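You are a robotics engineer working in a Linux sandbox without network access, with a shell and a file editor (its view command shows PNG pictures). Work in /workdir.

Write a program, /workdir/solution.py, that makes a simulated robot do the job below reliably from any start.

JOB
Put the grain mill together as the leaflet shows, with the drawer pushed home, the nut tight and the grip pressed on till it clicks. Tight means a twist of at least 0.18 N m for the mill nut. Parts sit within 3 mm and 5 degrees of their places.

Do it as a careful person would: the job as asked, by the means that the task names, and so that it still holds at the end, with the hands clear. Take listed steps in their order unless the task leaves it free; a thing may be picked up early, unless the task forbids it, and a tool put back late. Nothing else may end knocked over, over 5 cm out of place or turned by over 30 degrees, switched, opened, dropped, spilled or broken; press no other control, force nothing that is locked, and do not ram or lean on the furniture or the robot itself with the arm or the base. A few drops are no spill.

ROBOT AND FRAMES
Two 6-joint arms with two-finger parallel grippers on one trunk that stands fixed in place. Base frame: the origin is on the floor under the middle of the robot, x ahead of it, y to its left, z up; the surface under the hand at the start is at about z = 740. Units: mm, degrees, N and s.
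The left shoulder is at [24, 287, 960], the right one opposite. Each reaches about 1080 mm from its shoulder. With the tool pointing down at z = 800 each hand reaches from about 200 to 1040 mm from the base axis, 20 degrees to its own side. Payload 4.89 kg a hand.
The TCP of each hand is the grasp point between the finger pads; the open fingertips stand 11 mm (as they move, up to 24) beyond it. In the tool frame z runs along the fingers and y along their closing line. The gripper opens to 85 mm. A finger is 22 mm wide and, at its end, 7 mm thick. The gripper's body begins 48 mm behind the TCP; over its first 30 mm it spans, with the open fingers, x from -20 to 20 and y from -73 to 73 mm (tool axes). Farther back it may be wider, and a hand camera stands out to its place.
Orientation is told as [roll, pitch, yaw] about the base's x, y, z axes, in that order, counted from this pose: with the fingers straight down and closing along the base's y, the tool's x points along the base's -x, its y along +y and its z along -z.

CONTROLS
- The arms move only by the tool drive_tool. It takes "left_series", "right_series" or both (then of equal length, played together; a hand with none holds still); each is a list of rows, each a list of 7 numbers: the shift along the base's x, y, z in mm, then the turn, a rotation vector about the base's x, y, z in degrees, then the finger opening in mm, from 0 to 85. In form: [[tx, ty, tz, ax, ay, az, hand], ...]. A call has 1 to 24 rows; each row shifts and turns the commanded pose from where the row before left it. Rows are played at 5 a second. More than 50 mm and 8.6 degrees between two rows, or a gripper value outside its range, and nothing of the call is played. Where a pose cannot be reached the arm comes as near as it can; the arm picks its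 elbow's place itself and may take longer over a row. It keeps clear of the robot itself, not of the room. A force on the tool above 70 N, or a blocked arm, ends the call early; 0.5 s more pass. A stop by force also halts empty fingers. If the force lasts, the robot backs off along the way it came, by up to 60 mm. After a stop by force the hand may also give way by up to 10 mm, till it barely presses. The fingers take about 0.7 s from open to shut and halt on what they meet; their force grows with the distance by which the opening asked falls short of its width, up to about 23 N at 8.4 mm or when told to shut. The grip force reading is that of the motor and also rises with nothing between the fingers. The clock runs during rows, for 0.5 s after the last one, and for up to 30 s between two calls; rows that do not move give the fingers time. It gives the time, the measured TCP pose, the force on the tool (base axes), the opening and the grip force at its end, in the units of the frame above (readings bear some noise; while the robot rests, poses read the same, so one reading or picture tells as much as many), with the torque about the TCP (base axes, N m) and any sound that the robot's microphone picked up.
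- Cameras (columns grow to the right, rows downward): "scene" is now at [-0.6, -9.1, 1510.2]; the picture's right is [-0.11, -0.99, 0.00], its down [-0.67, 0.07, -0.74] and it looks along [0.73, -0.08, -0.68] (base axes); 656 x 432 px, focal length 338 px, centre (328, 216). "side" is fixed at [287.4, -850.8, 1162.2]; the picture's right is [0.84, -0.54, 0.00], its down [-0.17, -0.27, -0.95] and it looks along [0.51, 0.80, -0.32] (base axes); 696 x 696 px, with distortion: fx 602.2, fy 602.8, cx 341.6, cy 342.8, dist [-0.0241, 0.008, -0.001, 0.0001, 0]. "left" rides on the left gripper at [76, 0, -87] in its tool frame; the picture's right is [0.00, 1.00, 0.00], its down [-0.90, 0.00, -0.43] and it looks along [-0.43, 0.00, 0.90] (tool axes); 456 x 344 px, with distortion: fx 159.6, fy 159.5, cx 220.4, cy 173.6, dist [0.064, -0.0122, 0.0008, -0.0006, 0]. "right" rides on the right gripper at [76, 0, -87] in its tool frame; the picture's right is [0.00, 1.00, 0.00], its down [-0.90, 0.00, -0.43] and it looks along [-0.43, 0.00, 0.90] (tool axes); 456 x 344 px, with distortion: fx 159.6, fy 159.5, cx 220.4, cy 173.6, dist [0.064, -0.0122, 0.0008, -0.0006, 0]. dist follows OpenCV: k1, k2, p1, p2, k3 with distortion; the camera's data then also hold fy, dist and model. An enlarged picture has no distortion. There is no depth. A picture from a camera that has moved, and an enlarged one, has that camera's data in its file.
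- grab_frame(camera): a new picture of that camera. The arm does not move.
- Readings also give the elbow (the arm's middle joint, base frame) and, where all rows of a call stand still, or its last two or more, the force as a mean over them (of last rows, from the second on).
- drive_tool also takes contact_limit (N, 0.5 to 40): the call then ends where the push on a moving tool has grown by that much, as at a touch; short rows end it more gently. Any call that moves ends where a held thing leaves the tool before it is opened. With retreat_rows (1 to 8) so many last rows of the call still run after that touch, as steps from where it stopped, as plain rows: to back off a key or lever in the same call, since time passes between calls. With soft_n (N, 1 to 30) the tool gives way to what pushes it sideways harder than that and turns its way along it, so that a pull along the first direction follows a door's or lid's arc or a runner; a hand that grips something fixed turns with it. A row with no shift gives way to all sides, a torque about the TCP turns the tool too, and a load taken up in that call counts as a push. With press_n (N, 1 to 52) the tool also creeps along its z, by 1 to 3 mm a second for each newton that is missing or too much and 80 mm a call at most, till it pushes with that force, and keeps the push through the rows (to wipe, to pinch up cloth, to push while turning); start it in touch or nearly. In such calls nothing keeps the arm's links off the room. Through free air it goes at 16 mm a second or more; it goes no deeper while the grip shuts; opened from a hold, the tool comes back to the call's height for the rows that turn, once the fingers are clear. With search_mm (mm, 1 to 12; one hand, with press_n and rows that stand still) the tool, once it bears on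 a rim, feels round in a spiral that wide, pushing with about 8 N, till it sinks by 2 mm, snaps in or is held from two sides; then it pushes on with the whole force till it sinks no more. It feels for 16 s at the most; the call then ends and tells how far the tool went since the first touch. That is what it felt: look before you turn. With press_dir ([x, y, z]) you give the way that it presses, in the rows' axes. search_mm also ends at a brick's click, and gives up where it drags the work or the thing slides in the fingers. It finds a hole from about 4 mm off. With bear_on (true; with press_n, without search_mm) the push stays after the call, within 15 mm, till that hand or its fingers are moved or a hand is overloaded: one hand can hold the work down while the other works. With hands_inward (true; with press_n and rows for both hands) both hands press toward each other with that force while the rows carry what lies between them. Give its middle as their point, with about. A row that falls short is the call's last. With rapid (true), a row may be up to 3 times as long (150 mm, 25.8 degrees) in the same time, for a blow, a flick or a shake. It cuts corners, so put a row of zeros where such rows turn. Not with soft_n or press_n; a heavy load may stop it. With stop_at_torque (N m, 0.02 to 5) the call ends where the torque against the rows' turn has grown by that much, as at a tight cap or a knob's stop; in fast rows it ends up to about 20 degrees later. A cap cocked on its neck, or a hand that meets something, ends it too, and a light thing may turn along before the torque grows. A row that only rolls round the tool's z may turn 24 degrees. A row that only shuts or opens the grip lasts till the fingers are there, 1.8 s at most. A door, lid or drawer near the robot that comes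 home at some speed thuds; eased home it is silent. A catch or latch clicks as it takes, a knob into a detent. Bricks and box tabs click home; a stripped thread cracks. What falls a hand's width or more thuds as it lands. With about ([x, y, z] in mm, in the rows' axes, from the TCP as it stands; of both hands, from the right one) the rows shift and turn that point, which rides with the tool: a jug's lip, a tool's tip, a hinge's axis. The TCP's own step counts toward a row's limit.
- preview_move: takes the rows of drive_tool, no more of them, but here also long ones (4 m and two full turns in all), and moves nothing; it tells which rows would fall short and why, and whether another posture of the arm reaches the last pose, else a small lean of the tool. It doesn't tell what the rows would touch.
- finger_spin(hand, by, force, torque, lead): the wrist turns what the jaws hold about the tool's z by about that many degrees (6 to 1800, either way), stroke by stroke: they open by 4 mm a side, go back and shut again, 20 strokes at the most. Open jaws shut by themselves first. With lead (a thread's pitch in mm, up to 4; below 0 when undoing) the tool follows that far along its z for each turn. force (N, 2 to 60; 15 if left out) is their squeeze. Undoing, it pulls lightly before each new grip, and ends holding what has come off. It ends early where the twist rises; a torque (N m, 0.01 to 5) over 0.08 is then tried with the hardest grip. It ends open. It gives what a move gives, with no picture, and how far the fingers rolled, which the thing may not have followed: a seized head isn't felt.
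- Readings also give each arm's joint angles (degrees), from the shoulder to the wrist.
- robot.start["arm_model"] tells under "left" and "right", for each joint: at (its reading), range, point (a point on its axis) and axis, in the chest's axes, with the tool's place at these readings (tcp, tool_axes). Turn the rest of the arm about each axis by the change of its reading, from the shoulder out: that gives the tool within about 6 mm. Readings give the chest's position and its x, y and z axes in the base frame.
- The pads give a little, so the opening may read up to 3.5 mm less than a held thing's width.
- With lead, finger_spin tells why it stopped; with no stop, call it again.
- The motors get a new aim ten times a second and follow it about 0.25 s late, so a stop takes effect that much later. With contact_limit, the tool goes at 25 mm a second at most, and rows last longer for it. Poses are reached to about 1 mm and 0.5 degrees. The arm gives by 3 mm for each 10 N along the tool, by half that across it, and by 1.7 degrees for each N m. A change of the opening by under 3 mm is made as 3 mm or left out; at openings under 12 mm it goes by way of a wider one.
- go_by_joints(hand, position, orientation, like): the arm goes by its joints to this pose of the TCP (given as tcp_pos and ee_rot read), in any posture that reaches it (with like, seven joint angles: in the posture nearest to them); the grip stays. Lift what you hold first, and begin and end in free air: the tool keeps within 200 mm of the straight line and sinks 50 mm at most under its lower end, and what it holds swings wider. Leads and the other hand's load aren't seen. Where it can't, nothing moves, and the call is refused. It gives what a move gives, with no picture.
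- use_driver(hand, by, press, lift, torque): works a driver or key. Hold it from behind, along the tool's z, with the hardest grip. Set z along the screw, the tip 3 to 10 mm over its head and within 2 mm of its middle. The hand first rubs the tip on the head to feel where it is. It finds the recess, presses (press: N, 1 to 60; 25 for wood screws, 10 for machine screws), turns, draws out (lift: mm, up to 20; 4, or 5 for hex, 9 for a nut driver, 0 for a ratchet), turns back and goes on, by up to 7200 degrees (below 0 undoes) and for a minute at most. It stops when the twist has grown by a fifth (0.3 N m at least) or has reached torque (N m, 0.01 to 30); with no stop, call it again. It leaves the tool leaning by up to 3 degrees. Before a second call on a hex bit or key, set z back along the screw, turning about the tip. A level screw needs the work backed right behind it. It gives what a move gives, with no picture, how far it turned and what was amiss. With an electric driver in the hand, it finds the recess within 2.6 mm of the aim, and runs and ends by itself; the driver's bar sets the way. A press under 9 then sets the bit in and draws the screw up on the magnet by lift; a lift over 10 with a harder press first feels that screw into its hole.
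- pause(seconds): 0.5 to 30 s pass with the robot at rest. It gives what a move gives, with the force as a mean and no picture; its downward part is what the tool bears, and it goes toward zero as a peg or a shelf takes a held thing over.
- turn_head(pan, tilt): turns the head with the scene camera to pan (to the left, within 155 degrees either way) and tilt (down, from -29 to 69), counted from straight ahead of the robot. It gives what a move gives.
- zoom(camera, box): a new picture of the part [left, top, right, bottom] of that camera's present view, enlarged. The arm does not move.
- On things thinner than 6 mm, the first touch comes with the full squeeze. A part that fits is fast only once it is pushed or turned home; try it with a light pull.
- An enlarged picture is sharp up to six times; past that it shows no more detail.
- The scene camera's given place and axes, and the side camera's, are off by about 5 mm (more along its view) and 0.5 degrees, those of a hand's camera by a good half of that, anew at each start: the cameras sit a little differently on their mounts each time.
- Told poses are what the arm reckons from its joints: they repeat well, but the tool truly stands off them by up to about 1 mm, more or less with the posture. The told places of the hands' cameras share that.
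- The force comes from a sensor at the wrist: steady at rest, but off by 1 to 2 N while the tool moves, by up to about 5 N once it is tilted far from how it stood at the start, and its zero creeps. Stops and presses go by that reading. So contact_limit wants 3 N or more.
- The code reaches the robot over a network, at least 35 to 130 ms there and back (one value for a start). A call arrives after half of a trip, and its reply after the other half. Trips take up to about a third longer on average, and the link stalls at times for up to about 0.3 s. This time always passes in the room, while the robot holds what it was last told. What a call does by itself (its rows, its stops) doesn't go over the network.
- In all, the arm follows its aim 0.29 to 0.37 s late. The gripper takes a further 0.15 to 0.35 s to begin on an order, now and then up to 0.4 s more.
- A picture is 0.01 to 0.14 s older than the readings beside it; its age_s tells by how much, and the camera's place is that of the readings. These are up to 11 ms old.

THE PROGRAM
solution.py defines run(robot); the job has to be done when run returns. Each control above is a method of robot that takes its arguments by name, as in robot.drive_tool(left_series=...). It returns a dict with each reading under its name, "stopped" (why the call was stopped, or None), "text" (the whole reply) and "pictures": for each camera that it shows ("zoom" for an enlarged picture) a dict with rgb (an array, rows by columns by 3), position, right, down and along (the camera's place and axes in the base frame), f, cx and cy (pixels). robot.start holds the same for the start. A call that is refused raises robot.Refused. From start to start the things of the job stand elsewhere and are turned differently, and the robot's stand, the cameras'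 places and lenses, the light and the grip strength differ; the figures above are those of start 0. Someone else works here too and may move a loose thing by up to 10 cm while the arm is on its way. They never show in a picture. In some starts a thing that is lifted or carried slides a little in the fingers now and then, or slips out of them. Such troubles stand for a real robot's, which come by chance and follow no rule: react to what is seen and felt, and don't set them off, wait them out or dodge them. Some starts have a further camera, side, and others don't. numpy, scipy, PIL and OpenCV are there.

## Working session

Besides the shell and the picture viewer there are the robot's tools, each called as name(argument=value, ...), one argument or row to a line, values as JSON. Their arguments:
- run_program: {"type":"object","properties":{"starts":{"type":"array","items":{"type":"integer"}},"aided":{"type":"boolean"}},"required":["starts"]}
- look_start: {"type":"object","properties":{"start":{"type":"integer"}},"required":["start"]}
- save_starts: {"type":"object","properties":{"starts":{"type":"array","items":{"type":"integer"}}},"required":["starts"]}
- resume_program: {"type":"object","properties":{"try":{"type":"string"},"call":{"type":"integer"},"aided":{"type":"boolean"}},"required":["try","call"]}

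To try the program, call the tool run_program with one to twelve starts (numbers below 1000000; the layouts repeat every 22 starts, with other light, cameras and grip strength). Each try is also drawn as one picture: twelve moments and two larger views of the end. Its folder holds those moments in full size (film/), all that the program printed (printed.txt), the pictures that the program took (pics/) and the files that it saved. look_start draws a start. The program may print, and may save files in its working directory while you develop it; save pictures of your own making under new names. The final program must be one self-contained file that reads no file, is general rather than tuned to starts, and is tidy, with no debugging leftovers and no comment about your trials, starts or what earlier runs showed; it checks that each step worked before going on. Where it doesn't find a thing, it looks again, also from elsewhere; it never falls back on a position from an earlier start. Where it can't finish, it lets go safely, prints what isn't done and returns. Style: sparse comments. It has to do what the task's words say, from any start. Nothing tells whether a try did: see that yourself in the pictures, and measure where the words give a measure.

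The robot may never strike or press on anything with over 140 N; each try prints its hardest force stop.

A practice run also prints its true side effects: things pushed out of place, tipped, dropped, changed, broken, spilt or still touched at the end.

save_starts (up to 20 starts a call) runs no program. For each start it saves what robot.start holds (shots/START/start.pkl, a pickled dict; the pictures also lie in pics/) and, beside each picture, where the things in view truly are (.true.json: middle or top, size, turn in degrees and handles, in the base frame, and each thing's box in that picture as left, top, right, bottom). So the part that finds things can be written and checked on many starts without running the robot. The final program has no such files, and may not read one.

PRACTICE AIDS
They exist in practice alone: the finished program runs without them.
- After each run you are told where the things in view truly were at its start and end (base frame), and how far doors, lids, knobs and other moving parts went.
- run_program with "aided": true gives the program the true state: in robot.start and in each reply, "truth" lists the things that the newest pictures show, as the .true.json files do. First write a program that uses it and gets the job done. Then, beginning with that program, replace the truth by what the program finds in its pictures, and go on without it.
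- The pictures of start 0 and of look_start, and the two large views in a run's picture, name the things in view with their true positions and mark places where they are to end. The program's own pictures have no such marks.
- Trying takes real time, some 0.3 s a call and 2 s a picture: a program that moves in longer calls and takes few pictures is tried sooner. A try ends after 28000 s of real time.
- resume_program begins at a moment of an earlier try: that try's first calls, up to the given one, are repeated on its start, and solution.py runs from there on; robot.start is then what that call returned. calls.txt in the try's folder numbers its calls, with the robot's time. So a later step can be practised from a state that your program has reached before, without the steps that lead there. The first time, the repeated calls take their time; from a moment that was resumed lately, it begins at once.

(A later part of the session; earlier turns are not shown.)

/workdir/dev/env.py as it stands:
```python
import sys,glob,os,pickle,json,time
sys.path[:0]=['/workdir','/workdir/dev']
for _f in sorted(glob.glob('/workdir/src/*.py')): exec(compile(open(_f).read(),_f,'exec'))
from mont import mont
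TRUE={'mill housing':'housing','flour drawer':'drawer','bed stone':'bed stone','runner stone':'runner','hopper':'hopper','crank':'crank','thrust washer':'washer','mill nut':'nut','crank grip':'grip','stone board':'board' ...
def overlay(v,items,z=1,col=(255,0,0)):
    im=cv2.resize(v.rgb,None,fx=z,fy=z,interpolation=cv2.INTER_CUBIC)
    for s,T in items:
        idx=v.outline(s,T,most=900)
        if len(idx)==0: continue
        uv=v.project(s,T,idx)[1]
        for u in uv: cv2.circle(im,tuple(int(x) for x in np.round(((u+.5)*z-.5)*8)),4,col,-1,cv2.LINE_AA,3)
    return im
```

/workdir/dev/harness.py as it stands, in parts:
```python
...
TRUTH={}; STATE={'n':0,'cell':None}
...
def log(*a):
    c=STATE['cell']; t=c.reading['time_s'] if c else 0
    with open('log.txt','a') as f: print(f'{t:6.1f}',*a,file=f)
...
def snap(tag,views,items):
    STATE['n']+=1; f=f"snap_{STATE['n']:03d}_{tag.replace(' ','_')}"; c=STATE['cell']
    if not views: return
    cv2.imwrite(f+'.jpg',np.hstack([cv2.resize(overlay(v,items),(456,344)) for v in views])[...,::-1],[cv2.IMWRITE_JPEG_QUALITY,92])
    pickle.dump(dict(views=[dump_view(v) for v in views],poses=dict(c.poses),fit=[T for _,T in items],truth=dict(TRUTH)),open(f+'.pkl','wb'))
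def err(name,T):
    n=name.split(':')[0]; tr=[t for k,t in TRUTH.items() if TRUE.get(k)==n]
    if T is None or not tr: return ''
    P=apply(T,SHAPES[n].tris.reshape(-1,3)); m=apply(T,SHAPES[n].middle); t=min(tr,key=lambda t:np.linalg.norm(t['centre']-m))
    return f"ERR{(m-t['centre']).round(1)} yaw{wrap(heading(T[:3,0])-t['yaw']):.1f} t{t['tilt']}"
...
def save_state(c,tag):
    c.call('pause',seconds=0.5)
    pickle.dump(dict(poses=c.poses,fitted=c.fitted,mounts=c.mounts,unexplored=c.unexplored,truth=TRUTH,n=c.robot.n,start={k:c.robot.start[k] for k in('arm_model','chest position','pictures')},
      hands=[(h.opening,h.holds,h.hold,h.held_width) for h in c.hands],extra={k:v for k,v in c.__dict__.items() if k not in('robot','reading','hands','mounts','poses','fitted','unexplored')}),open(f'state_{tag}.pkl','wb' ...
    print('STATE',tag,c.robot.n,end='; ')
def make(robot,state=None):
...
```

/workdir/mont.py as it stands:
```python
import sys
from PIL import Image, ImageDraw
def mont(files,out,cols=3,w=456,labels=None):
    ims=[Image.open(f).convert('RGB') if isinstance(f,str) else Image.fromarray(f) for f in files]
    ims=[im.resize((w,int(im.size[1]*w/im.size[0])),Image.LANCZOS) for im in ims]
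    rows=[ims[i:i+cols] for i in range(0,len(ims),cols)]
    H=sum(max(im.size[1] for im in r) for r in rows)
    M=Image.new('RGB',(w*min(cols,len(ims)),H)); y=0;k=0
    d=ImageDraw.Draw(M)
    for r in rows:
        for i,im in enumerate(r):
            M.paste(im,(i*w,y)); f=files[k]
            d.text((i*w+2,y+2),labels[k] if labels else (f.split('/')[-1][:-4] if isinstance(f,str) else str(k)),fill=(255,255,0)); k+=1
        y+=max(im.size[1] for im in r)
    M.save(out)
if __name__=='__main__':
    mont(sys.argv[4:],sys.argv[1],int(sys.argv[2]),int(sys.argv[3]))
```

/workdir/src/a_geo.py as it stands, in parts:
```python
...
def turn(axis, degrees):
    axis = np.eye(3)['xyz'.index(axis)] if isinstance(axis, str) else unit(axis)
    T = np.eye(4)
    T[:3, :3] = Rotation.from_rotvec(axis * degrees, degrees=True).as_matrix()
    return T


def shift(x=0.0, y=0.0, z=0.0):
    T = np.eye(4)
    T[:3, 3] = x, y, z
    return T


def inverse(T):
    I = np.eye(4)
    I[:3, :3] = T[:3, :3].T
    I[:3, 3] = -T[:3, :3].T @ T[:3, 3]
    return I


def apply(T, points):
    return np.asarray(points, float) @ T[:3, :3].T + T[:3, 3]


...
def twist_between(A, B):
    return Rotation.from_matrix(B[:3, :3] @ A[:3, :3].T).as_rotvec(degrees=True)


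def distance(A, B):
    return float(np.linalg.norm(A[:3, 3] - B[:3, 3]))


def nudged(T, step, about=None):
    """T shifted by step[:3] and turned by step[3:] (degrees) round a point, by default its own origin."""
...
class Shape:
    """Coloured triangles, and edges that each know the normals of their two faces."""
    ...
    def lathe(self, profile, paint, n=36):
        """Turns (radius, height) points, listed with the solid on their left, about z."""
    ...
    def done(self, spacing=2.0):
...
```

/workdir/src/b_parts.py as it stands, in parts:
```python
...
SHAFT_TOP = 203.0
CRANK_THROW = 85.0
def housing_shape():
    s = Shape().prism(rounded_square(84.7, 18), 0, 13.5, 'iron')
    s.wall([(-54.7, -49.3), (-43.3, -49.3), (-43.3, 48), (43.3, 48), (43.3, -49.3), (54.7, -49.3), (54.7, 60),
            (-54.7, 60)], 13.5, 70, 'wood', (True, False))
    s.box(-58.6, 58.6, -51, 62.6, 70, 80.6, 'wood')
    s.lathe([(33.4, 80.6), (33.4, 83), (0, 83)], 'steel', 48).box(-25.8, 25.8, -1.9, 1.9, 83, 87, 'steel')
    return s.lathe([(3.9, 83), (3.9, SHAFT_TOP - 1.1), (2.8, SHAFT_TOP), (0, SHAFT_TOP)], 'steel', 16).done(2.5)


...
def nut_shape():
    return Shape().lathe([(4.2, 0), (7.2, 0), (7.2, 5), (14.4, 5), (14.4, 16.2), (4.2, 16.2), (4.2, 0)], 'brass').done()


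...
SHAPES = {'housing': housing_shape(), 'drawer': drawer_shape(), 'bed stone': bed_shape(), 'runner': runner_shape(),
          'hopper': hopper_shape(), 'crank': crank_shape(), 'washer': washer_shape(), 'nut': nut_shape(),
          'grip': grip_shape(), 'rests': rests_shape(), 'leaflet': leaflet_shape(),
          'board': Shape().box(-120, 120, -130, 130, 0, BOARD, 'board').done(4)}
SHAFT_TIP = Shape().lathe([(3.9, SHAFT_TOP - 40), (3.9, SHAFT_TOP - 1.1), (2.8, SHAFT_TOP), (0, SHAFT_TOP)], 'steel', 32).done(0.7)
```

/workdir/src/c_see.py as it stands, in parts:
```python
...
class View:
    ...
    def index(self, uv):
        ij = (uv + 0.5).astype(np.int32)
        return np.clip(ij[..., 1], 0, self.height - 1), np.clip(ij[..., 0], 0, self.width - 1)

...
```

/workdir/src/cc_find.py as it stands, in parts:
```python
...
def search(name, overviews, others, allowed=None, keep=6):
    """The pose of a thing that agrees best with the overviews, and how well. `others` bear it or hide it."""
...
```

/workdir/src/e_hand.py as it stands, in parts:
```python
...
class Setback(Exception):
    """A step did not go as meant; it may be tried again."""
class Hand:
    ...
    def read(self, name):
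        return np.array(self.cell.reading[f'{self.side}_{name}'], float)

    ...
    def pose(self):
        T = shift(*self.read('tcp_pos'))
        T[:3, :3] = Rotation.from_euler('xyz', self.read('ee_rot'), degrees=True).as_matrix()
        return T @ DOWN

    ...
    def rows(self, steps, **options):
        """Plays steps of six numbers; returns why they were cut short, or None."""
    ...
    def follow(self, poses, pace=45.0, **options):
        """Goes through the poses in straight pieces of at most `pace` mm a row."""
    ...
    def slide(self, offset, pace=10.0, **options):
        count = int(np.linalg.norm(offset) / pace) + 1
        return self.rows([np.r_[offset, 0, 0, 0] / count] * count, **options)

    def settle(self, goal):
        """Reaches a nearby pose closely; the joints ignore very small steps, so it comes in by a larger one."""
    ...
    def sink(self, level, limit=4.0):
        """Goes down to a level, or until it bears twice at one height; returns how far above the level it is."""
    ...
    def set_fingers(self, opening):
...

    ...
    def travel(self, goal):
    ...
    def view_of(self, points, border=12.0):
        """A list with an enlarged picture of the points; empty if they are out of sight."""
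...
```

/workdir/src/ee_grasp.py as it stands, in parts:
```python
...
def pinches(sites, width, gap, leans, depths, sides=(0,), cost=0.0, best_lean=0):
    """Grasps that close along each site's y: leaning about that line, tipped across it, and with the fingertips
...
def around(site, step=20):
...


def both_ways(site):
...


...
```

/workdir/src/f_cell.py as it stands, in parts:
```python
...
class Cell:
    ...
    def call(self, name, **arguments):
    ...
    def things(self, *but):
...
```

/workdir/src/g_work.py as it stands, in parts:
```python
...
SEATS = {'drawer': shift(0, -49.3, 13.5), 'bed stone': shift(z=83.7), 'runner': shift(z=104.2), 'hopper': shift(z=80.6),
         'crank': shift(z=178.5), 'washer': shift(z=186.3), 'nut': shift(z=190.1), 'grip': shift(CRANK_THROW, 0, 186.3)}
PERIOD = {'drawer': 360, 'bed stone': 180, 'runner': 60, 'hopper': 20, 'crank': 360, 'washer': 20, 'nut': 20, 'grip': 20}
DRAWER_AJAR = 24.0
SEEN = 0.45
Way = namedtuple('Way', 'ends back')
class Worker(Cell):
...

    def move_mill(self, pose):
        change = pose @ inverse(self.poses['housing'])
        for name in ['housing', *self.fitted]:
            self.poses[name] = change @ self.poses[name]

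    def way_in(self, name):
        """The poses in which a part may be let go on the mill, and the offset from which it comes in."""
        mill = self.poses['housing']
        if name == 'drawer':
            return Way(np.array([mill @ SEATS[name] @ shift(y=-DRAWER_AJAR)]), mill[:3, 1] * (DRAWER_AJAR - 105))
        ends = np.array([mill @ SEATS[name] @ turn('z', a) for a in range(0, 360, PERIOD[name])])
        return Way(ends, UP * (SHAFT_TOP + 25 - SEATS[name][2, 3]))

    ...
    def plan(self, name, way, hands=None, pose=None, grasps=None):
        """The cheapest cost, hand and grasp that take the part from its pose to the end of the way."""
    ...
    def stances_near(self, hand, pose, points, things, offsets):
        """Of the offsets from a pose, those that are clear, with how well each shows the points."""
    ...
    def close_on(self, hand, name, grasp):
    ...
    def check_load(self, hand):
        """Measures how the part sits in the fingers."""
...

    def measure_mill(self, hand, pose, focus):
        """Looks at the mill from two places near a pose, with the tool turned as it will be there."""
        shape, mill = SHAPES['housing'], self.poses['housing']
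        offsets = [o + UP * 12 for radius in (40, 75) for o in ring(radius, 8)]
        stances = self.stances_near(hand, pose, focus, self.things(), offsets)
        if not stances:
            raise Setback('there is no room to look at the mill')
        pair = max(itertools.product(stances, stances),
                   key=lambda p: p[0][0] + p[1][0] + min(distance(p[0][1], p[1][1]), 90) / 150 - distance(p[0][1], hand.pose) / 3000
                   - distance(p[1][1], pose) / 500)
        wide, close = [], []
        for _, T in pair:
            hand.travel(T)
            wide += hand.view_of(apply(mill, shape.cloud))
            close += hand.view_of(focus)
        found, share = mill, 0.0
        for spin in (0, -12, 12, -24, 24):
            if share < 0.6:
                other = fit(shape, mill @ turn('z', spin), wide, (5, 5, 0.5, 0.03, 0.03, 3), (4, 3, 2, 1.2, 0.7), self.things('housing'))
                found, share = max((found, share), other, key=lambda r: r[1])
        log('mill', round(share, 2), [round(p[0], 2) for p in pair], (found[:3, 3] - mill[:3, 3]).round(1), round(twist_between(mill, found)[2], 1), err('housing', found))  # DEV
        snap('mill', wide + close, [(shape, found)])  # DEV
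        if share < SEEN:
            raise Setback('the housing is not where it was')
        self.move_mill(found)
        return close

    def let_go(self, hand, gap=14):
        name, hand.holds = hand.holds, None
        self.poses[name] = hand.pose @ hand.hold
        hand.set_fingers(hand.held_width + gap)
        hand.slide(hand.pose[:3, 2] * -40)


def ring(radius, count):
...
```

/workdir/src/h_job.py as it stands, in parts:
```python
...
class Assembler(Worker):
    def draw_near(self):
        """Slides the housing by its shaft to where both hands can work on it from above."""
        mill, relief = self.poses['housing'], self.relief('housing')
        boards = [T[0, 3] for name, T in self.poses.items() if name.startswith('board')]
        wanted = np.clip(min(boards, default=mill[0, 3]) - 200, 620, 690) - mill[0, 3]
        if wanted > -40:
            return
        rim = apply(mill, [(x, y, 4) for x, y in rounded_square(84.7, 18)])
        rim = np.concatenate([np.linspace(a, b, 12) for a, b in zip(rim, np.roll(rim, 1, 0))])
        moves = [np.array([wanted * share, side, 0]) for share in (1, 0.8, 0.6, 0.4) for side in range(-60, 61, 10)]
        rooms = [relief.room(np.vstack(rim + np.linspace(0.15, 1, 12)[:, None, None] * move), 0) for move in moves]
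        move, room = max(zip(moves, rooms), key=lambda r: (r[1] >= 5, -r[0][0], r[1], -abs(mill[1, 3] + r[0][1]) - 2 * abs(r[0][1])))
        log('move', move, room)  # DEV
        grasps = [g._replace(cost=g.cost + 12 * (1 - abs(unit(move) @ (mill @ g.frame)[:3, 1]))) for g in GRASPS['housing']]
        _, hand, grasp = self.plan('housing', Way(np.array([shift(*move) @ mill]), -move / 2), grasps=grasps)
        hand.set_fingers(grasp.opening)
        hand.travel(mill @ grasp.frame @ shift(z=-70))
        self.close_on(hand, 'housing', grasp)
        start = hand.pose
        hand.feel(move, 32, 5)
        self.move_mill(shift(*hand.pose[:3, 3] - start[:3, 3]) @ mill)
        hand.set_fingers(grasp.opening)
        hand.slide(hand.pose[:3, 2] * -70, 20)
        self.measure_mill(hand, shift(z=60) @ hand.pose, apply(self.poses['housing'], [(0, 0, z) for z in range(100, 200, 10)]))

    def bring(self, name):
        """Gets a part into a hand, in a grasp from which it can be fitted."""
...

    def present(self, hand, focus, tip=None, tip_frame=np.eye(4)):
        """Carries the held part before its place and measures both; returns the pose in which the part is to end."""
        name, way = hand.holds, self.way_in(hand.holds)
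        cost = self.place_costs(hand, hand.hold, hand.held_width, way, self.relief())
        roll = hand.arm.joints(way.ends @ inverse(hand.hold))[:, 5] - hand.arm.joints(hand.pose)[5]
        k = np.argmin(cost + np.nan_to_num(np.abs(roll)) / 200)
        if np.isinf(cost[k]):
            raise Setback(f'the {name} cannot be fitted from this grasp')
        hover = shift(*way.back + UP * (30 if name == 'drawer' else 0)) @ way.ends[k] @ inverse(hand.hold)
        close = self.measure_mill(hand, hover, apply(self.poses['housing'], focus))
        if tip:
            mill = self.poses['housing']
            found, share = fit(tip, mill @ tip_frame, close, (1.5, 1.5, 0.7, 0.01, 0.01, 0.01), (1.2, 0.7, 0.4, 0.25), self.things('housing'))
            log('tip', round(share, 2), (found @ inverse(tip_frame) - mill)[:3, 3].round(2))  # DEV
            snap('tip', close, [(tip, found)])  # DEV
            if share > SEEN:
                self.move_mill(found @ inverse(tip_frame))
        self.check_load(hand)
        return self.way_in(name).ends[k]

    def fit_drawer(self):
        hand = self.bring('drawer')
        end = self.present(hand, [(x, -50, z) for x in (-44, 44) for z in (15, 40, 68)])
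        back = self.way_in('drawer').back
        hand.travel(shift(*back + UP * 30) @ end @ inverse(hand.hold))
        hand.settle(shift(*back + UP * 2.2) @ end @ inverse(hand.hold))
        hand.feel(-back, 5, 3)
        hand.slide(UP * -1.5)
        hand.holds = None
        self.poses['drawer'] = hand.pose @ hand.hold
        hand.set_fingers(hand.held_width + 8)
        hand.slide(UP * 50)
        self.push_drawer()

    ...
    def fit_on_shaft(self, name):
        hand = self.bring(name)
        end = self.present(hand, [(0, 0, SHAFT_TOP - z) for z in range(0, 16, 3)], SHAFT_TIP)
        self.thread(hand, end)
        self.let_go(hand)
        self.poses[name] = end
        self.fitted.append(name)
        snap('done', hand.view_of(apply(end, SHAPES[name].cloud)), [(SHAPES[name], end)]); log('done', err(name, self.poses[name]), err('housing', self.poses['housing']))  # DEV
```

```bash
cd /workdir; export OMP_NUM_THREADS=1
python - <<'E'
p='src/b_parts.py'; s=open(p).read()
s=s.replace("s.box(-58.6, 58.6, -51, 62.6, 70, 80.6, 'wood')","s.box(-58.6, 58.6, -51, 62.6, 70, 80.8, 'wood')")
s=s.replace("s.lathe([(33.4, 80.6), (33.4, 83), (0, 83)], 'steel', 48).box(-25.8, 25.8, -1.9, 1.9, 83, 87, 'steel')","s.lathe([(33.4, 80.8), (33.4, 83.8), (0, 83.8)], 'steel', 48).box(-25.8, 25.8, -1.9, 1.9, 83.8, 87.6, 'steel')")
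s=s.replace("return s.lathe([(3.9, 83), (3.9, SHAFT_TOP - 1.1)","return s.lathe([(3.9, 83.8), (3.9, SHAFT_TOP - 1.1)")
open(p,'w').write(s)
p='src/g_work.py'; s=open(p).read()
a=s.index("SEATS = "); b=s.index("PERIOD = ")
s=s[:a]+"""SEATS = {'drawer': shift(0, -49.3, 13.5), 'bed stone': shift(z=84), 'runner': shift(z=104.5), 'hopper': shift(z=81),
         'crank': shift(z=180.2), 'washer': shift(z=188.2), 'nut': shift(z=192.2), 'grip': shift(CRANK_THROW, 0, 188.2)}
"""+s[b:]
open(p,'w').write(s)
E
cat > solution.py <<'E'
exec(open('/workdir/dev/harness.py').read())
def txt(c): return [l for l in c.reading['text'].split('\n') if not l.startswith(('left_','right_','chest','head','time','left joints','right joints'))], c.reading['stopped']
def run(robot):
    c=make(robot,'/workdir/runs/015_start0/state_crank.pkl')
    c.poses['crank']=c.poses['housing']@SEATS['crank']@turn('z',-11)
    c.fit_on_shaft('washer'); save_state(c,'washer')
    GRASPS['nut']=[*pinches(around(shift(z=10.6)), 28.8, 18, (0,), (3, 5))]
    h=c.bring('nut'); end=c.present(h,[(0, 0, SHAFT_TOP - z) for z in range(0, 16, 3)], SHAFT_TIP)
    goal=end@inverse(h.hold); h.travel(shift(z=35)@goal); h.settle(shift(z=15)@goal)
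    save_state(c,'nuthover')
    log('bear',h.sink(goal[2,3]),h.read('force'))
    snap('nut',h.view_of(apply(h.pose@h.hold,SHAPES['nut'].cloud),20),[(SHAPES['nut'],h.pose@h.hold)])
    for k in range(3):
        c.call('finger_spin',hand=h.side,by=360,lead=1.25)
        log('spin',(h.pose-goal)[:3,3],h.read('ee_rot'),h.width,h.read('force'),h.read('moment'),txt(c))
        V=h.view_of(apply(end,SHAPES['nut'].cloud),25); T,sh=fit(SHAPES['nut'],shift(z=8)@end,V,(.5,.5,5,1,1,.01),(4,3,2,1,.5)); snap('nut',V,[(SHAPES['nut'],T)]); log((T-end)[:3,3],sh,TRUTH['mill nut'])
E
```

```text
(no output)
```

resume_program(
  try="015_start0",
  call=270,
  aided=true,
)

```text
start 0: the program ran to its end; ended at 699 s after 66 calls; force stops 0; side effects: none; picture: runs/016_start0/film.png
truly, at the start (base frame, mm): mill housing middle [833.0, -61.0, 841.0], turned -92.0 degrees; bed stone middle [682.0, 168.0, 758.0], turned 96.0 degrees; runner stone middle [703.0, 250.0, 790.0], turned -82.0 degrees; hopper middle [836.0, 285.0, 795.0], turned 40.0 degrees; crank middle [890.0, -283.0, 771.0], turned -90.0 degrees; thrust washer middle [805.0, -380.0, 758.0], turned -90.0 degrees; flour drawer middle [727.0, -252.0, 774.0], turned 91.0 degrees; crank grip middle [962.0, -406.0, 753.0], turned -11.0 degrees; mill nut middle [665.0, -374.0, 749.0], turned 105.0 degrees; stone board middle [786.0, 201.0, 744.0], turned -82.0 degrees
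truly, at the end (base frame, mm): mill housing middle [628.0, -61.0, 841.0], turned -104.0 degrees; bed stone middle [628.0, -61.0, 834.0], turned -107.0 degrees; runner stone middle [627.0, -60.0, 886.0], turned -115.0 degrees; hopper middle [627.0, -60.0, 868.0], turned 12.0 degrees; crank middle [621.0, -72.0, 935.0], turned -115.0 degrees; thrust washer middle [627.0, -60.0, 930.0], turned -53.0 degrees; flour drawer middle [611.0, -56.0, 780.0], turned -104.0 degrees; crank grip middle [962.0, -406.0, 753.0], turned -11.0 degrees; mill nut middle [628.0, -61.0, 943.0], turned 99.0 degrees; stone board middle [786.0, 201.0, 744.0], turned -82.0 degrees; crank board middle [805.0, -310.0, 748.0], turned -90.0 degrees
STATE washer 302; STATE nuthover 326;
```

```bash
cd /workdir; cat runs/016_start0/log.txt | cut -c1-600 | grep -v "feel.*None"
```

```text
 521.4 plan washer 1.9 right [ 0. -0. -1.]
 529.2 study washer 0.87 0.9 moved [-0.5 -0.1  0.1] tilt 1.7 ERR[-1.2  0.4 -0.3] yaw90.1 t0
 529.2 plan washer 1.9 right [-0. -0. -1.]
 539.6 closed washer 25.7 23.5 [-0.2 -0.4  1.1] [-0.2 -0.2  0.1]
 541.6 lifted 25.7 [-0.1 -1.1  0. ] [ 0.17 -0.02  0.  ]
 549.7 mill 0.82 [1.0, 1.0] [ 0.3 -0.   0.3] 0.0 ERR[-1.5  0.8  0.5] yaw-0.1 t0
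 549.7 tip 0.72 [-0.5  -0.18 -0.04]
 549.7 load washer 0.84 [ 0.43 -1.2   0.15] [-0.1  1.  -0. ]
 561.3 feel [ -0.  -0. -10.] stopped in row 11 [627.2 -60.1 952.2] [-0.2  0.1  1.9] 25.7
 564.4 feel [-0.  -0.  -4.3] stopped in row 5  [627.2 -60.1 952.4] [-0.4 -0.2  1.2] 25.7
 564.4 threaded washer [-0.   0.1 -0.6]
 567.4 done ERR[-1.  -0.5  0.1] yaw88.9 t0 ERR[-2.   0.6  0.5] yaw-0.1 t0
 568.7 plan nut 1.5 right [ 0.19 -0.09 -0.98]
 575.9 study nut 0.75 0.86 moved [-2.6  2.7  3.4] tilt 7.0 ERR[-1.6  1.   0.7] yaw-105.2 t10
 575.9 plan nut 1.2 right [ 0.12  0.01 -0.99]
 586.7 closed nut 30.1 22.8 [-0.5 -0.1  0.9] [0.3 0.3 0.3]
 588.7 lifted 30.1 [-0.1  0.  -1.2] [ 0.04 -0.01 -0.01]
 596.2 mill 0.87 [1.0, 1.0] [0.6 0.1 0.2] -0.0 ERR[-1.4  0.8  0.7] yaw-0.1 t0
 596.2 tip 0.66 [-0.64  0.11  0.01]
 596.2 load nut 0.78 [-0.47 -1.26 -0.46] [-1.7  0.7  0. ]
 606.7 feel [ -0.   -0.  -15.3] stopped in row 10 [628.3 -59.7 969. ] [-0.1 -0.6  1.4] 30.1
 609.9 feel [ -0.   -0.  -10.1] stopped in row 7  [628.5 -59.8 968.9] [ 0.1 -0.3  1.1] 30.1
 609.9 bear 7.753409999999121 [ 0.1 -0.3  1.1]
 639.4 spin [ 0.11 -0.51  6.95] [  -1.8   -0.2 -104.6] 45.6 [-0.4 -0.1 -0.3] [ 0.03 -0.06  0.01] (['fingers rolled: 360.0', 'strokes: 3'], None)
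 639.4 [-0.14 -0.05  5.59] 0.8503280338744579 {'name': 'mill nut', 'centre': [628.0, -61.0, 946.0], 'size': [30.0, 30.0, 16.0], 'yaw': 87.0, 'tilt': 0, 'foot_top_z': [938.0, 954.0]}
 668.6 spin [ 0.01 -0.51  6.15] [  -1.9    0.2 -104. ] 44.3 [-0.4 -0.2  0.2] [ 0.03 -0.05  0.01] (['fingers rolled: 360.0', 'strokes: 3'], None)
 668.6 [ 0.15 -0.21  4.63] 0.8516619562033645 {'name': 'mill nut', 'centre': [628.0, -61.0, 945.0], 'size': [30.0, 30.0, 16.0], 'yaw': 99.0, 'tilt': 0, 'foot_top_z': [937.0, 953.0]}
 699.1 spin [ 0.01 -1.01  5.75] [  -2.1    0.6 -103.9] 42.5 [ 0.4 -0.1  0. ] [ 0.03  0.05 -0.01] (['fingers rolled: 360.0', 'strokes: 3'], None)
 699.1 [-0.11  0.11  2.87] 0.8292437523571764 {'name': 'mill nut', 'centre': [628.0, -61.0, 943.0], 'size': [30.0, 30.0, 16.0], 'yaw': 99.0, 'tilt': 0, 'foot_top_z': [935.0, 951.0]}
```

```bash
cd /workdir; export OMP_NUM_THREADS=1
python - <<'E'
p='src/b_parts.py'; s=open(p).read()
s=s.replace("(14.4, 5), (14.4, 16.2)","(14.8, 5), (14.8, 16.2)")
s=s.rstrip('\n')+"\nPIN_TIP = Shape().lathe([(3.6, 0), (3.6, 20.8), (2.6, 21.8), (0, 21.8)], 'steel', 32).done(0.7)\n"
open(p,'w').write(s)
p='src/ee_grasp.py'; s=open(p).read()
s=s.replace("28.8, 18","30, 18")
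s=s.rstrip('\n')+"\nPIN_GRASPS = [*pinches(both_ways(shift(CRANK_THROW, 0, 22)), 7.2, 24, (0, -15, 15, -30, 30), (6,))]\n"
open(p,'w').write(s)
p='src/g_work.py'; s=open(p).read()
s=s.replace("""        ends = np.array([mill @ SEATS[name] @ turn('z', a) for a in range(0, 360, PERIOD[name])])
        return Way(ends, UP * (SHAFT_TOP + 25 - SEATS[name][2, 3]))""","""        if name == 'grip':
            mill = self.poses['crank'] @ inverse(SEATS['crank'])
        ends = np.array([mill @ SEATS[name] @ turn('z', a) for a in range(0, 360, PERIOD[name])])
        return Way(ends, UP * (SHAFT_TOP + 28 - SEATS[name][2, 3]))""")
open(p,'w').write(s)
p='src/h_job.py'; s=open(p).read()
s+='''
    def aim_crank(self):
        """Turns the crank by its pin to point as on the leaflet."""
        goal = self.poses['housing'] @ SEATS['crank']
        spin = twist_between(self.poses['crank'], goal)[2]
        _, hand, grasp = self.plan('crank', Way(np.array([goal]), UP * 30), grasps=PIN_GRASPS)
        hand.set_fingers(grasp.opening)
        hand.travel(self.poses['crank'] @ grasp.frame @ shift(z=-45))
        self.close_on(hand, 'crank', grasp)
        start = hand.pose
        hand.follow([nudged(start, np.r_[0, 0, 0, UP * a], goal[:3, 3]) for a in np.linspace(0, spin, int(abs(spin) / 3) + 2)[1:]], 12,
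                    contact_limit=10)
        log('aimed', spin, self.reading['stopped'], hand.read('force'), err('crank', goal))  # DEV
        self.poses['crank'] = hand.pose @ inverse(start) @ self.poses['crank']
        hand.set_fingers(grasp.opening)
        hand.slide(hand.pose[:3, 2] * -45)
'''
open(p,'w').write(s)
E
tail -1 runs/016_start0/calls.txt
cat > solution.py <<'E'
exec(open('/workdir/dev/harness.py').read())
def txt(c): return [l for l in c.reading['text'].split('\n') if not l.startswith(('left_','right_','chest','head','time','left joints','right joints'))], c.reading['stopped']
def run(robot):
    c=make(robot,'/workdir/runs/016_start0/state_nuthover.pkl'); c.robot.n=336; h=c.hands[1]; h.holds=None; h.opening=42
    end=c.poses['housing']@SEATS['nut']
    c.call('finger_spin',hand=h.side,by=1440,lead=1.25,torque=0.28)
    log('spin',h.pose[:3,3],h.read('ee_rot'),h.width,h.read('force'),h.read('moment'),txt(c))
    V=h.view_of(apply(end,SHAPES['nut'].cloud),25); T,sh=fit(SHAPES['nut'],shift(z=1)@end,V,(.5,.5,5,1,1,.01),(4,3,2,1,.5)); snap('nut',V,[(SHAPES['nut'],T)]); log((T-end)[:3,3],sh,TRUTH['mill nut'],TRUTH['crank'])
    c.poses['nut']=end; c.fitted.append('nut'); h.slide(UP*45)
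    c.aim_crank(); save_state(c,'nut')
    h=c.bring('grip'); pin=inverse(c.poses['housing'])@c.poses['crank']@shift(CRANK_THROW,0,8)
    end=c.present(h,apply(pin,[(0,0,z) for z in range(6,22,3)]),PIN_TIP,pin)
    goal=end@inverse(h.hold); h.travel(shift(z=45)@goal); h.settle(shift(z=26)@goal)
    snap('hover', h.view_of(apply(end, [(0, 0, 0), (0, 0, 60)]), 25), [(PIN_TIP, c.poses['housing']@pin), (SHAPES['grip'], h.pose @ h.hold)])
    save_state(c,'griphover')
    log('bear',h.sink(goal[2,3]),h.read('force'),txt(c))
    snap('hover', h.view_of(apply(end, [(0, 0, 0), (0, 0, 60)]), 25), [(PIN_TIP, c.poses['housing']@pin), (SHAPES['grip'], h.pose @ h.hold)])
E
```

```text
336 699.2 s zoom
```

resume_program(
  try="016_start0",
  call=336,
  aided=true,
)

```text
start 0: the program crashed; ended at 815 s after 34 calls; force stops 0; side effects: mill grip is still touched; picture: runs/017_start0/film.png
truly, at the start (base frame, mm): mill housing middle [833.0, -61.0, 841.0], turned -92.0 degrees; bed stone middle [682.0, 168.0, 758.0], turned 96.0 degrees; runner stone middle [703.0, 250.0, 790.0], turned -82.0 degrees; hopper middle [836.0, 285.0, 795.0], turned 40.0 degrees; crank middle [890.0, -283.0, 771.0], turned -90.0 degrees; thrust washer middle [805.0, -380.0, 758.0], turned -90.0 degrees; flour drawer middle [727.0, -252.0, 774.0], turned 91.0 degrees; crank grip middle [962.0, -406.0, 753.0], turned -11.0 degrees; mill nut middle [665.0, -374.0, 749.0], turned 105.0 degrees; stone board middle [786.0, 201.0, 744.0], turned -82.0 degrees
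truly, at the end (base frame, mm): mill housing middle [628.0, -61.0, 841.0], turned -104.0 degrees; runner stone middle [628.0, -61.0, 886.0], turned -111.0 degrees; hopper middle [627.0, -60.0, 868.0], turned 12.0 degrees; crank middle [624.0, -74.0, 935.0], turned -106.0 degrees; thrust washer middle [628.0, -61.0, 930.0], turned -43.0 degrees; flour drawer middle [611.0, -56.0, 780.0], turned -104.0 degrees; crank grip middle [634.0, -115.0, 1003.0], turned 46.0 degrees; mill nut middle [628.0, -61.0, 940.0], turned -111.0 degrees; crank board middle [805.0, -310.0, 748.0], turned -90.0 degrees; stone board middle [786.0, 201.0, 744.0], turned -82.0 degrees
STATE nut 351; Traceback (most recent call last):
  File "<frozen runpy>", line 203, in _run_module_as_main
  File "<frozen runpy>", line 88, in _run_code
  File "solution.py", line 12, in run
    end=c.present(h,apply(pin,[(0,0,z) for z in range(6,22,3)]),PIN_TIP,pin)
  File "/workdir/src/h_job.py", line 48, in present
    close = self.measure_mill(hand, hover, apply(self.poses['housing'], focus))
  File "/workdir/src/g_work.py", line 224, in measure_mill
    raise Setback('the housing is not where it was')
<run_path>.Setback: the housing is not where it was
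```

```bash
cd /workdir; cat runs/017_start0/log.txt | cut -c1-700 | grep -v "feel.*None"
```

```text
 763.9 spin [627.9 -60.6 963.6] [  -1.4    0.2 -133.5] 42.5 [-0.5 -0.1  0.7] [ 0.03 -0.06 -0.01] (['fingers rolled: 930.0', 'strokes: 6'], None)
 763.9 [-0.02  0.27 -0.33] 0.8152215647421168 {'name': 'mill nut', 'centre': [628.0, -61.0, 940.0], 'size': [30.0, 30.0, 16.0], 'yaw': -111.0, 'tilt': 0, 'foot_top_z': [932.0, 948.0]} {'name': 'crank', 'centre': [621.0, -72.0, 935.0], 'size': [165.0, 42.0, 30.0], 'yaw': -115.0, 'tilt': 0, 'foot_top_z': [920.0, 950.0]}
 765.8 plan crank 0.0 right [-0.  0. -1.]
 779.2 closed crank 8.1 23.2 [-0.7  0.4  0.9] [ 0.1  0.4 -0. ]
 780.8 aimed 10.999993671076481 None [-1.2  0.4  0.4] ERR[-2.3  0.5  0.3] yaw1.9 t0
 785.2 plan grip 3.0 right [ 0.02  0.14 -0.99]
 793.0 study grip 0.89 0.94 moved [-0.8  0.2  0.5] tilt 79.3 ERR[-0.9  0.1  0.3] yaw-88.0 t78
 793.0 plan grip 3.0 right [ 0.02  0.16 -0.99]
 803.0 closed grip 29.1 22.5 [-1.6 -0.2  2.4] [ 0.5 -0.4  1.1]
 805.0 lifted 29.1 [-0.1 -0.4 -0.9] [ 0.07 -0.05 -0.01]
 814.7 mill 0.0 [1.0, 1.0] [0. 0. 0.] -0.0 ERR[-2.   0.9  0.7] yaw-0.1 t0
```

```bash
cd /workdir; grep finger_spin runs/017_start0/replies.txt | cut -c1-80,520-1500; rm -f /tmp/m3.png; R=runs/017_start0; python mont.py /tmp/m.png 3 500 $R/snap_*nut.jpg $R/snap_*study_grip.jpg;  python mont.py /tmp/m3.png 1 1500 $R/snap_*study_grip.jpg $(ls $R/snap_*mill.jpg | tail -1)
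```

```text
337 finger_spin {'hand': 'right', 'by': 1440, 'lead': 1.25, 'torque': 0.28} timeean force: [-0.39, -0.16, 0.38]; right_moment: [0.03, -0.06, -0.01]; right_grip_width: 42.5; right_grip_force: 0.0; right_joint angles: [20.3, 26.7, 0.0, 83.2, 109.4, 88.6, 153.8]; right_elbow: [235.9, -347.0, 1340.1]; chest position: [0.0, -0.2, 959.9]; chest axes: [[1.0, 0.0, 0.0], [0.0, 1.0, 0.0], [0.0, 0.0, 1.0]]; head pan, tilt: [-6.1, 42.5]; fingers rolled: 930.0; strokes: 6
```

View /tmp/m3.png

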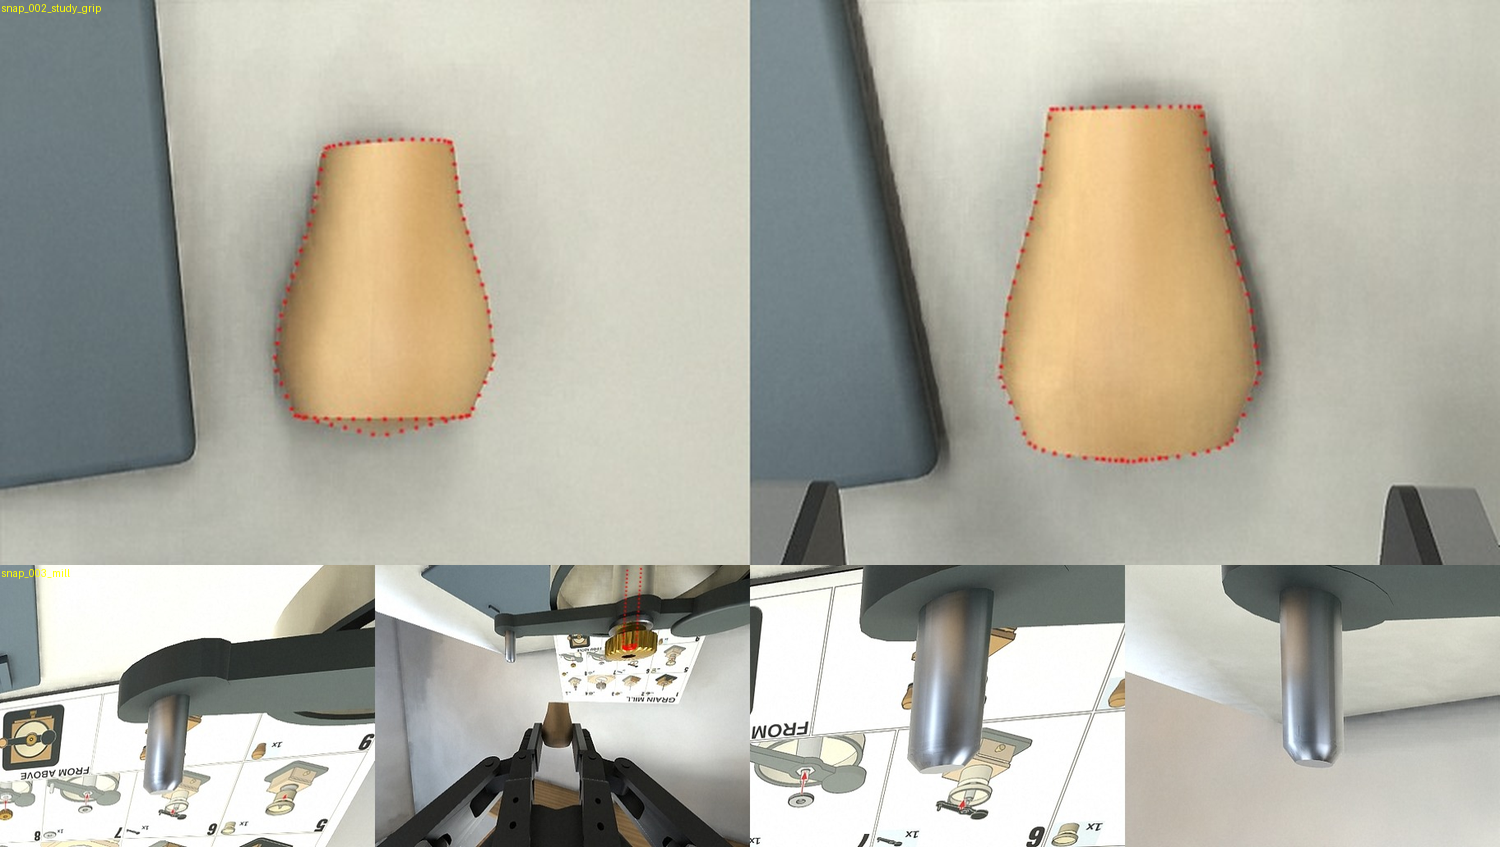

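```bash
cd /workdir; export OMP_NUM_THREADS=1; grep finger_spin runs/017_start0/replies.txt | cut -c1-520 | tr ';' '\n' | grep -v "^ left_" | tr '\n' ';'; echo
python - <<'E'
p='src/g_work.py'; s=open(p).read()
a=s.index("    def measure_mill"); b=s.index("    def let_go")
s=s[:a]+'''    def measure(self, hand, name, pose, focus):
        """Measures the housing, or the crank on it, from two places near a pose; returns close views of the focus."""
        shape, known = SHAPES[name], self.poses[name]
        offsets = [o + UP * 12 for radius in (40, 75) for o in ring(radius, 8)]
        stances = self.stances_near(hand, pose, focus, self.things(), offsets)
        if not stances:
            raise Setback(f'there is no room to look at the {name}')
        pair = max(itertools.product(stances, stances),
                   key=lambda p: p[0][0] + p[1][0] + min(distance(p[0][1], p[1][1]), 90) / 150 - distance(p[0][1], hand.pose) / 3000
                   - distance(p[1][1], pose) / 500)
        wide, close = [], []
        for _, T in pair:
            hand.travel(T)
            wide += hand.view_of(apply(known, shape.cloud))
            close += hand.view_of(focus)
        found, share = known, 0.0
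        for spin in (0, -12, 12, -24, 24):
            if share < 0.6:
                other = fit(shape, known @ turn('z', spin), wide, (5, 5, 0.7, 0.03, 0.03, 3), (4, 3, 2, 1.2, 0.7), self.things(name))
                found, share = max((found, share), other, key=lambda r: r[1])
        log('mill', round(share, 2), [round(p[0], 2) for p in pair], (found[:3, 3] - known[:3, 3]).round(1), round(twist_between(known, found)[2], 1), err(name, found))  # DEV
        snap('mill', wide + close, [(shape, found)])  # DEV
        if share < SEEN:
            raise Setback(f'the {name} is not where it was')
        self.note(name, found)
        return close

'''+s[b:]
s=s.replace('''    def move_mill(self, pose):
        change = pose @ inverse(self.poses['housing'])
        for name in ['housing', *self.fitted]:
            self.poses[name] = change @ self.poses[name]
''','''    def note(self, name, pose):
        """Notes a thing's new pose; the housing takes the fitted parts along."""
        change = pose @ inverse(self.poses[name])
        for moved in [name] + self.fitted * (name == 'housing'):
            self.poses[moved] = change @ self.poses[moved]
''')
open(p,'w').write(s)
p='src/h_job.py'; s=open(p).read()
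s=s.replace("self.move_mill(shift(*hand.pose[:3, 3] - start[:3, 3]) @ mill)","self.note('housing', shift(*hand.pose[:3, 3] - start[:3, 3]) @ mill)")
s=s.replace("self.measure_mill(hand, shift(z=60)","self.measure(hand, 'housing', shift(z=60)")
a=s.index("        close = self.measure_mill"); b=s.index("        self.check_load(hand)")
s=s[:a]+'''        base, tip = ('crank', PIN_TIP) if name == 'grip' else ('housing', MOUTH if name == 'drawer' else SHAFT_TIP)
        close = self.measure(hand, base, hover, apply(self.poses[base], tip.cloud[tip.cloud[:, 2] > tip.high[2] - 15 - 60 * (tip is MOUTH)]))
        if tip is not MOUTH:
            found, share = fit(tip, self.poses[base], close, (1.5, 1.5, 0.7, 0.01, 0.01, 0.01), (1.2, 0.7, 0.4, 0.25), self.things(base))
            log('tip', round(share, 2), (found - self.poses[base])[:3, 3].round(2))  # DEV
            snap('tip', close, [(tip, found)])  # DEV
            if share > SEEN:
                self.note(base, found)
'''+s[b:]
s=s.replace("""        base, tip = ('crank', PIN_TIP) if name == 'grip' else ('housing', MOUTH if name == 'drawer' else SHAFT_TIP)
        close = self.measure(hand, base, hover, apply(self.poses[base], tip.cloud[tip.cloud[:, 2] > tip.high[2] - 15 - 60 * (tip is MOUTH)]))
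        if tip is not MOUTH:
""","""        base, tip = ('crank', PIN_TIP) if name == 'grip' else ('housing', SHAFT_TIP)
        focus = [(x, -50, z) for x in (-44, 44) for z in (15, 40, 68)] if name == 'drawer' else tip.cloud
        close = self.measure(hand, base, hover, apply(self.poses[base], focus))
        if name != 'drawer':
""")
s=s.replace("def present(self, hand, focus, tip=None, tip_frame=np.eye(4)):","def present(self, hand):")
s=s.replace("self.present(hand, [(x, -50, z) for x in (-44, 44) for z in (15, 40, 68)])","self.present(hand)")
s=s.replace("self.present(hand, [(0, 0, SHAFT_TOP - z) for z in range(0, 16, 3)], SHAFT_TIP)","self.present(hand)")
open(p,'w').write(s)
p='src/b_parts.py'; s=open(p).read()
a=s.index("SHAFT_TIP = ")
s=s[:a]+'''SHAFT_TIP = Shape().at(shift(z=SHAFT_TOP)).lathe([(3.9, -14), (3.9, -1.1), (2.8, 0), (0, 0)], 'steel', 32).done(0.7)
PIN_TIP = Shape().at(shift(CRANK_THROW)).lathe([(3.6, 8), (3.6, 28.3), (2.4, 29.9), (0, 29.9)], 'steel', 32).done(0.7)
'''
open(p,'w').write(s)
E
cat > solution.py <<'E'
exec(open('/workdir/dev/harness.py').read())
def txt(c): return {k:v for k,v in c.reading.items() if not k.startswith(('left','right','chest','head','time','text','truth','pictures'))}
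def run(robot):
    c=make(robot,'/workdir/runs/017_start0/state_nut.pkl')
    h=c.bring('grip')
    end=c.present(h)
    goal=end@inverse(h.hold); h.travel(shift(z=45)@goal); h.settle(shift(z=26)@goal)
    def sn(): snap('hover', h.view_of(apply(end, [(0, 0, 0), (0, 0, 60)]), 25), [(PIN_TIP, c.poses['crank']), (SHAPES['grip'], h.pose @ h.hold)])
    sn(); save_state(c,'griphover')
    log('bear',h.sink(goal[2,3]),h.read('force'),txt(c)); sn(); log(TRUTH['crank grip'])
E
```

```text
337 finger_spin {'hand': 'right', 'by': 1440, 'lead': 1.25, 'torque': 0.28} time_s: 763.9; right_tcp_pos: [627.9, -60.6, 963.6]; right_ee_rot: [-1.4, 0.2, -133.5]; right_force: [-0.5, -0.1, 0.7]; right_me;
```

resume_program(
  try="017_start0",
  call=351,
  aided=true,
)

```text
start 0: the program ran to its end; ended at 831 s after 32 calls; force stops 0; side effects: mill grip is still touched; picture: runs/018_start0/film.png
truly, at the start (base frame, mm): mill housing middle [833.0, -61.0, 841.0], turned -92.0 degrees; bed stone middle [682.0, 168.0, 758.0], turned 96.0 degrees; runner stone middle [703.0, 250.0, 790.0], turned -82.0 degrees; hopper middle [836.0, 285.0, 795.0], turned 40.0 degrees; crank middle [890.0, -283.0, 771.0], turned -90.0 degrees; thrust washer middle [805.0, -380.0, 758.0], turned -90.0 degrees; flour drawer middle [727.0, -252.0, 774.0], turned 91.0 degrees; crank grip middle [962.0, -406.0, 753.0], turned -11.0 degrees; mill nut middle [665.0, -374.0, 749.0], turned 105.0 degrees; stone board middle [786.0, 201.0, 744.0], turned -82.0 degrees
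truly, at the end (base frame, mm): mill housing middle [628.0, -61.0, 841.0], turned -104.0 degrees; runner stone middle [628.0, -61.0, 886.0], turned -111.0 degrees; hopper middle [627.0, -60.0, 868.0], turned 12.0 degrees; crank middle [624.0, -74.0, 935.0], turned -107.0 degrees; thrust washer middle [628.0, -61.0, 930.0], turned -45.0 degrees; flour drawer middle [611.0, -56.0, 780.0], turned -104.0 degrees; crank grip middle [603.0, -142.0, 966.0], turned 47.0 degrees; mill nut middle [628.0, -61.0, 940.0], turned -111.0 degrees; crank board middle [805.0, -310.0, 748.0], turned -90.0 degrees
STATE griphover 377;
```

```bash
cd /workdir; R=runs/018_start0; cat $R/log.txt | cut -c1-400 | grep -v "feel.*None"; rm -f /tmp/m3.png; python mont.py /tmp/m.png 3 500 $R/snap_*load*.jpg $R/snap_*hover.jpg;  python mont.py /tmp/m3.png 1 1500 $R/snap_*mill.jpg /tmp/m.png
```

```text
 785.2 plan grip 3.0 right [ 0.02  0.14 -0.99]
 793.0 study grip 0.87 0.93 moved [-1.   0.3  0.7] tilt 79.4 ERR[-1.   0.3  0.5] yaw-88.0 t78
 793.0 plan grip 3.0 right [ 0.02  0.16 -0.99]
 803.2 closed grip 28.8 22.8 [ 0.1 -0.6  1.9] [-0.8  0.2  0.6]
 805.2 lifted 28.8 [-0.4 -0.2 -1.3] [ 0.05 -0.05 -0.02]
 814.9 mill 0.87 [1.0, 1.0] [ 0.3  0.3 -0.3] -1.6 ERR[-1.3  0.2  0. ] yaw0.0 t0
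 814.9 tip 0.64 [-0.66  0.07 -0.11]
 814.9 load grip 0.88 [ 1.04 -0.64 -0.16] [-0.9 -2.7  2.6]
 824.6 feel [ -0.   -0.  -15.5] stopped in row 4  [ 589.  -134.   984.1] [-1.   0.8  1.1] 29.1
 827.8 feel [ -0.  -0. -16.] stopped in row 8  [ 589.  -134.6  982.4] [-0.9 -0.6  0.7] 29.1
 830.6 feel [ -0.  -0. -16.] stopped in row 6  [ 588.5 -134.4  982. ] [-0.6 -0.8  1.3] 29.1
 830.6 bear 17.22556854751008 [-0.6 -0.8  1.3] {'stopped': "stopped in row 6 (right hand): the force on the tool changed by as much as was asked; the commanded pose now lies on the row's line, as far along as the tool got", 'stopped in row 6 (right hand)': "the force on the tool changed by as much as was asked; the commanded pose now lies on the row's line, as far along as the tool got"}
 830.6 {'name': 'crank grip', 'centre': [603.0, -142.0, 966.0], 'size': [30.0, 30.0, 41.0], 'yaw': 47.0, 'tilt': 0, 'foot_top_z': [945.0, 987.0]}
```

View /tmp/m3.png

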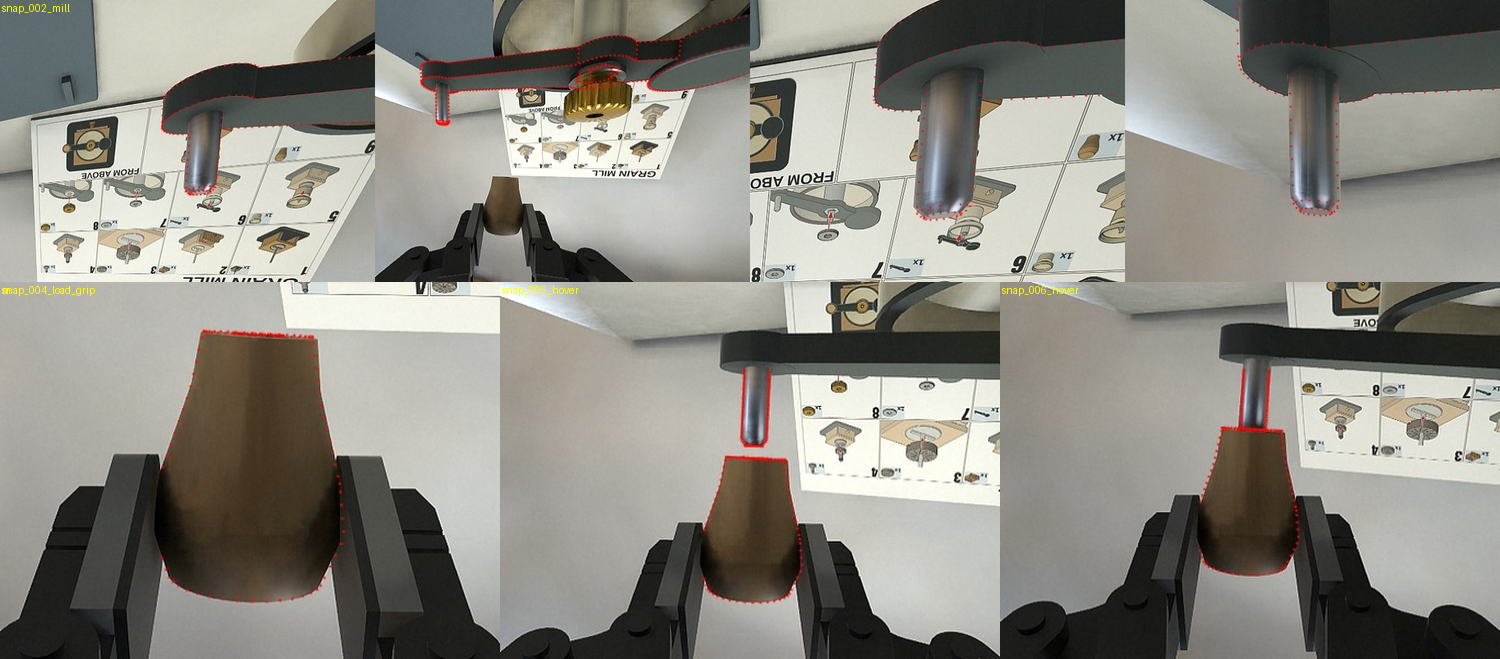

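```bash
cd /workdir; tail -1 runs/018_start0/calls.txt; cat > solution.py <<'E'
exec(open('/workdir/dev/harness.py').read())
def txt(c): return {k:v for k,v in c.reading.items() if not k.startswith(('left','right','chest','head','time','text','truth','pictures'))}
def run(robot):
    c=make(robot,'/workdir/runs/018_start0/state_griphover.pkl'); h=c.hands[1]
    end=c.poses['crank']@shift(CRANK_THROW,0,8); z0=end[2,3]-(h.pose@h.hold)[2,3]+h.pose[2,3]
    def sn(): snap('hover', h.view_of(apply(end, [(0, 0, 0), (0, 0, 60)]), 25), [(PIN_TIP, c.poses['crank']), (SHAPES['grip'], h.pose @ h.hold)])
    for n in (6,9,12,16,20,24):
        h.rows([np.zeros(6)]*12,press_n=n,press_dir=[0,0,-1]); t=txt(c); sn()
        log(n,round(h.pose[2,3]-z0,1),h.pose[:3,3],h.read('force'),h.width,t,TRUTH['crank grip']['centre'],TRUTH['crank grip']['tilt'],TRUTH['crank']['centre'],TRUTH['crank']['tilt'])
E
```

```text
383 830.8 s zoom
```

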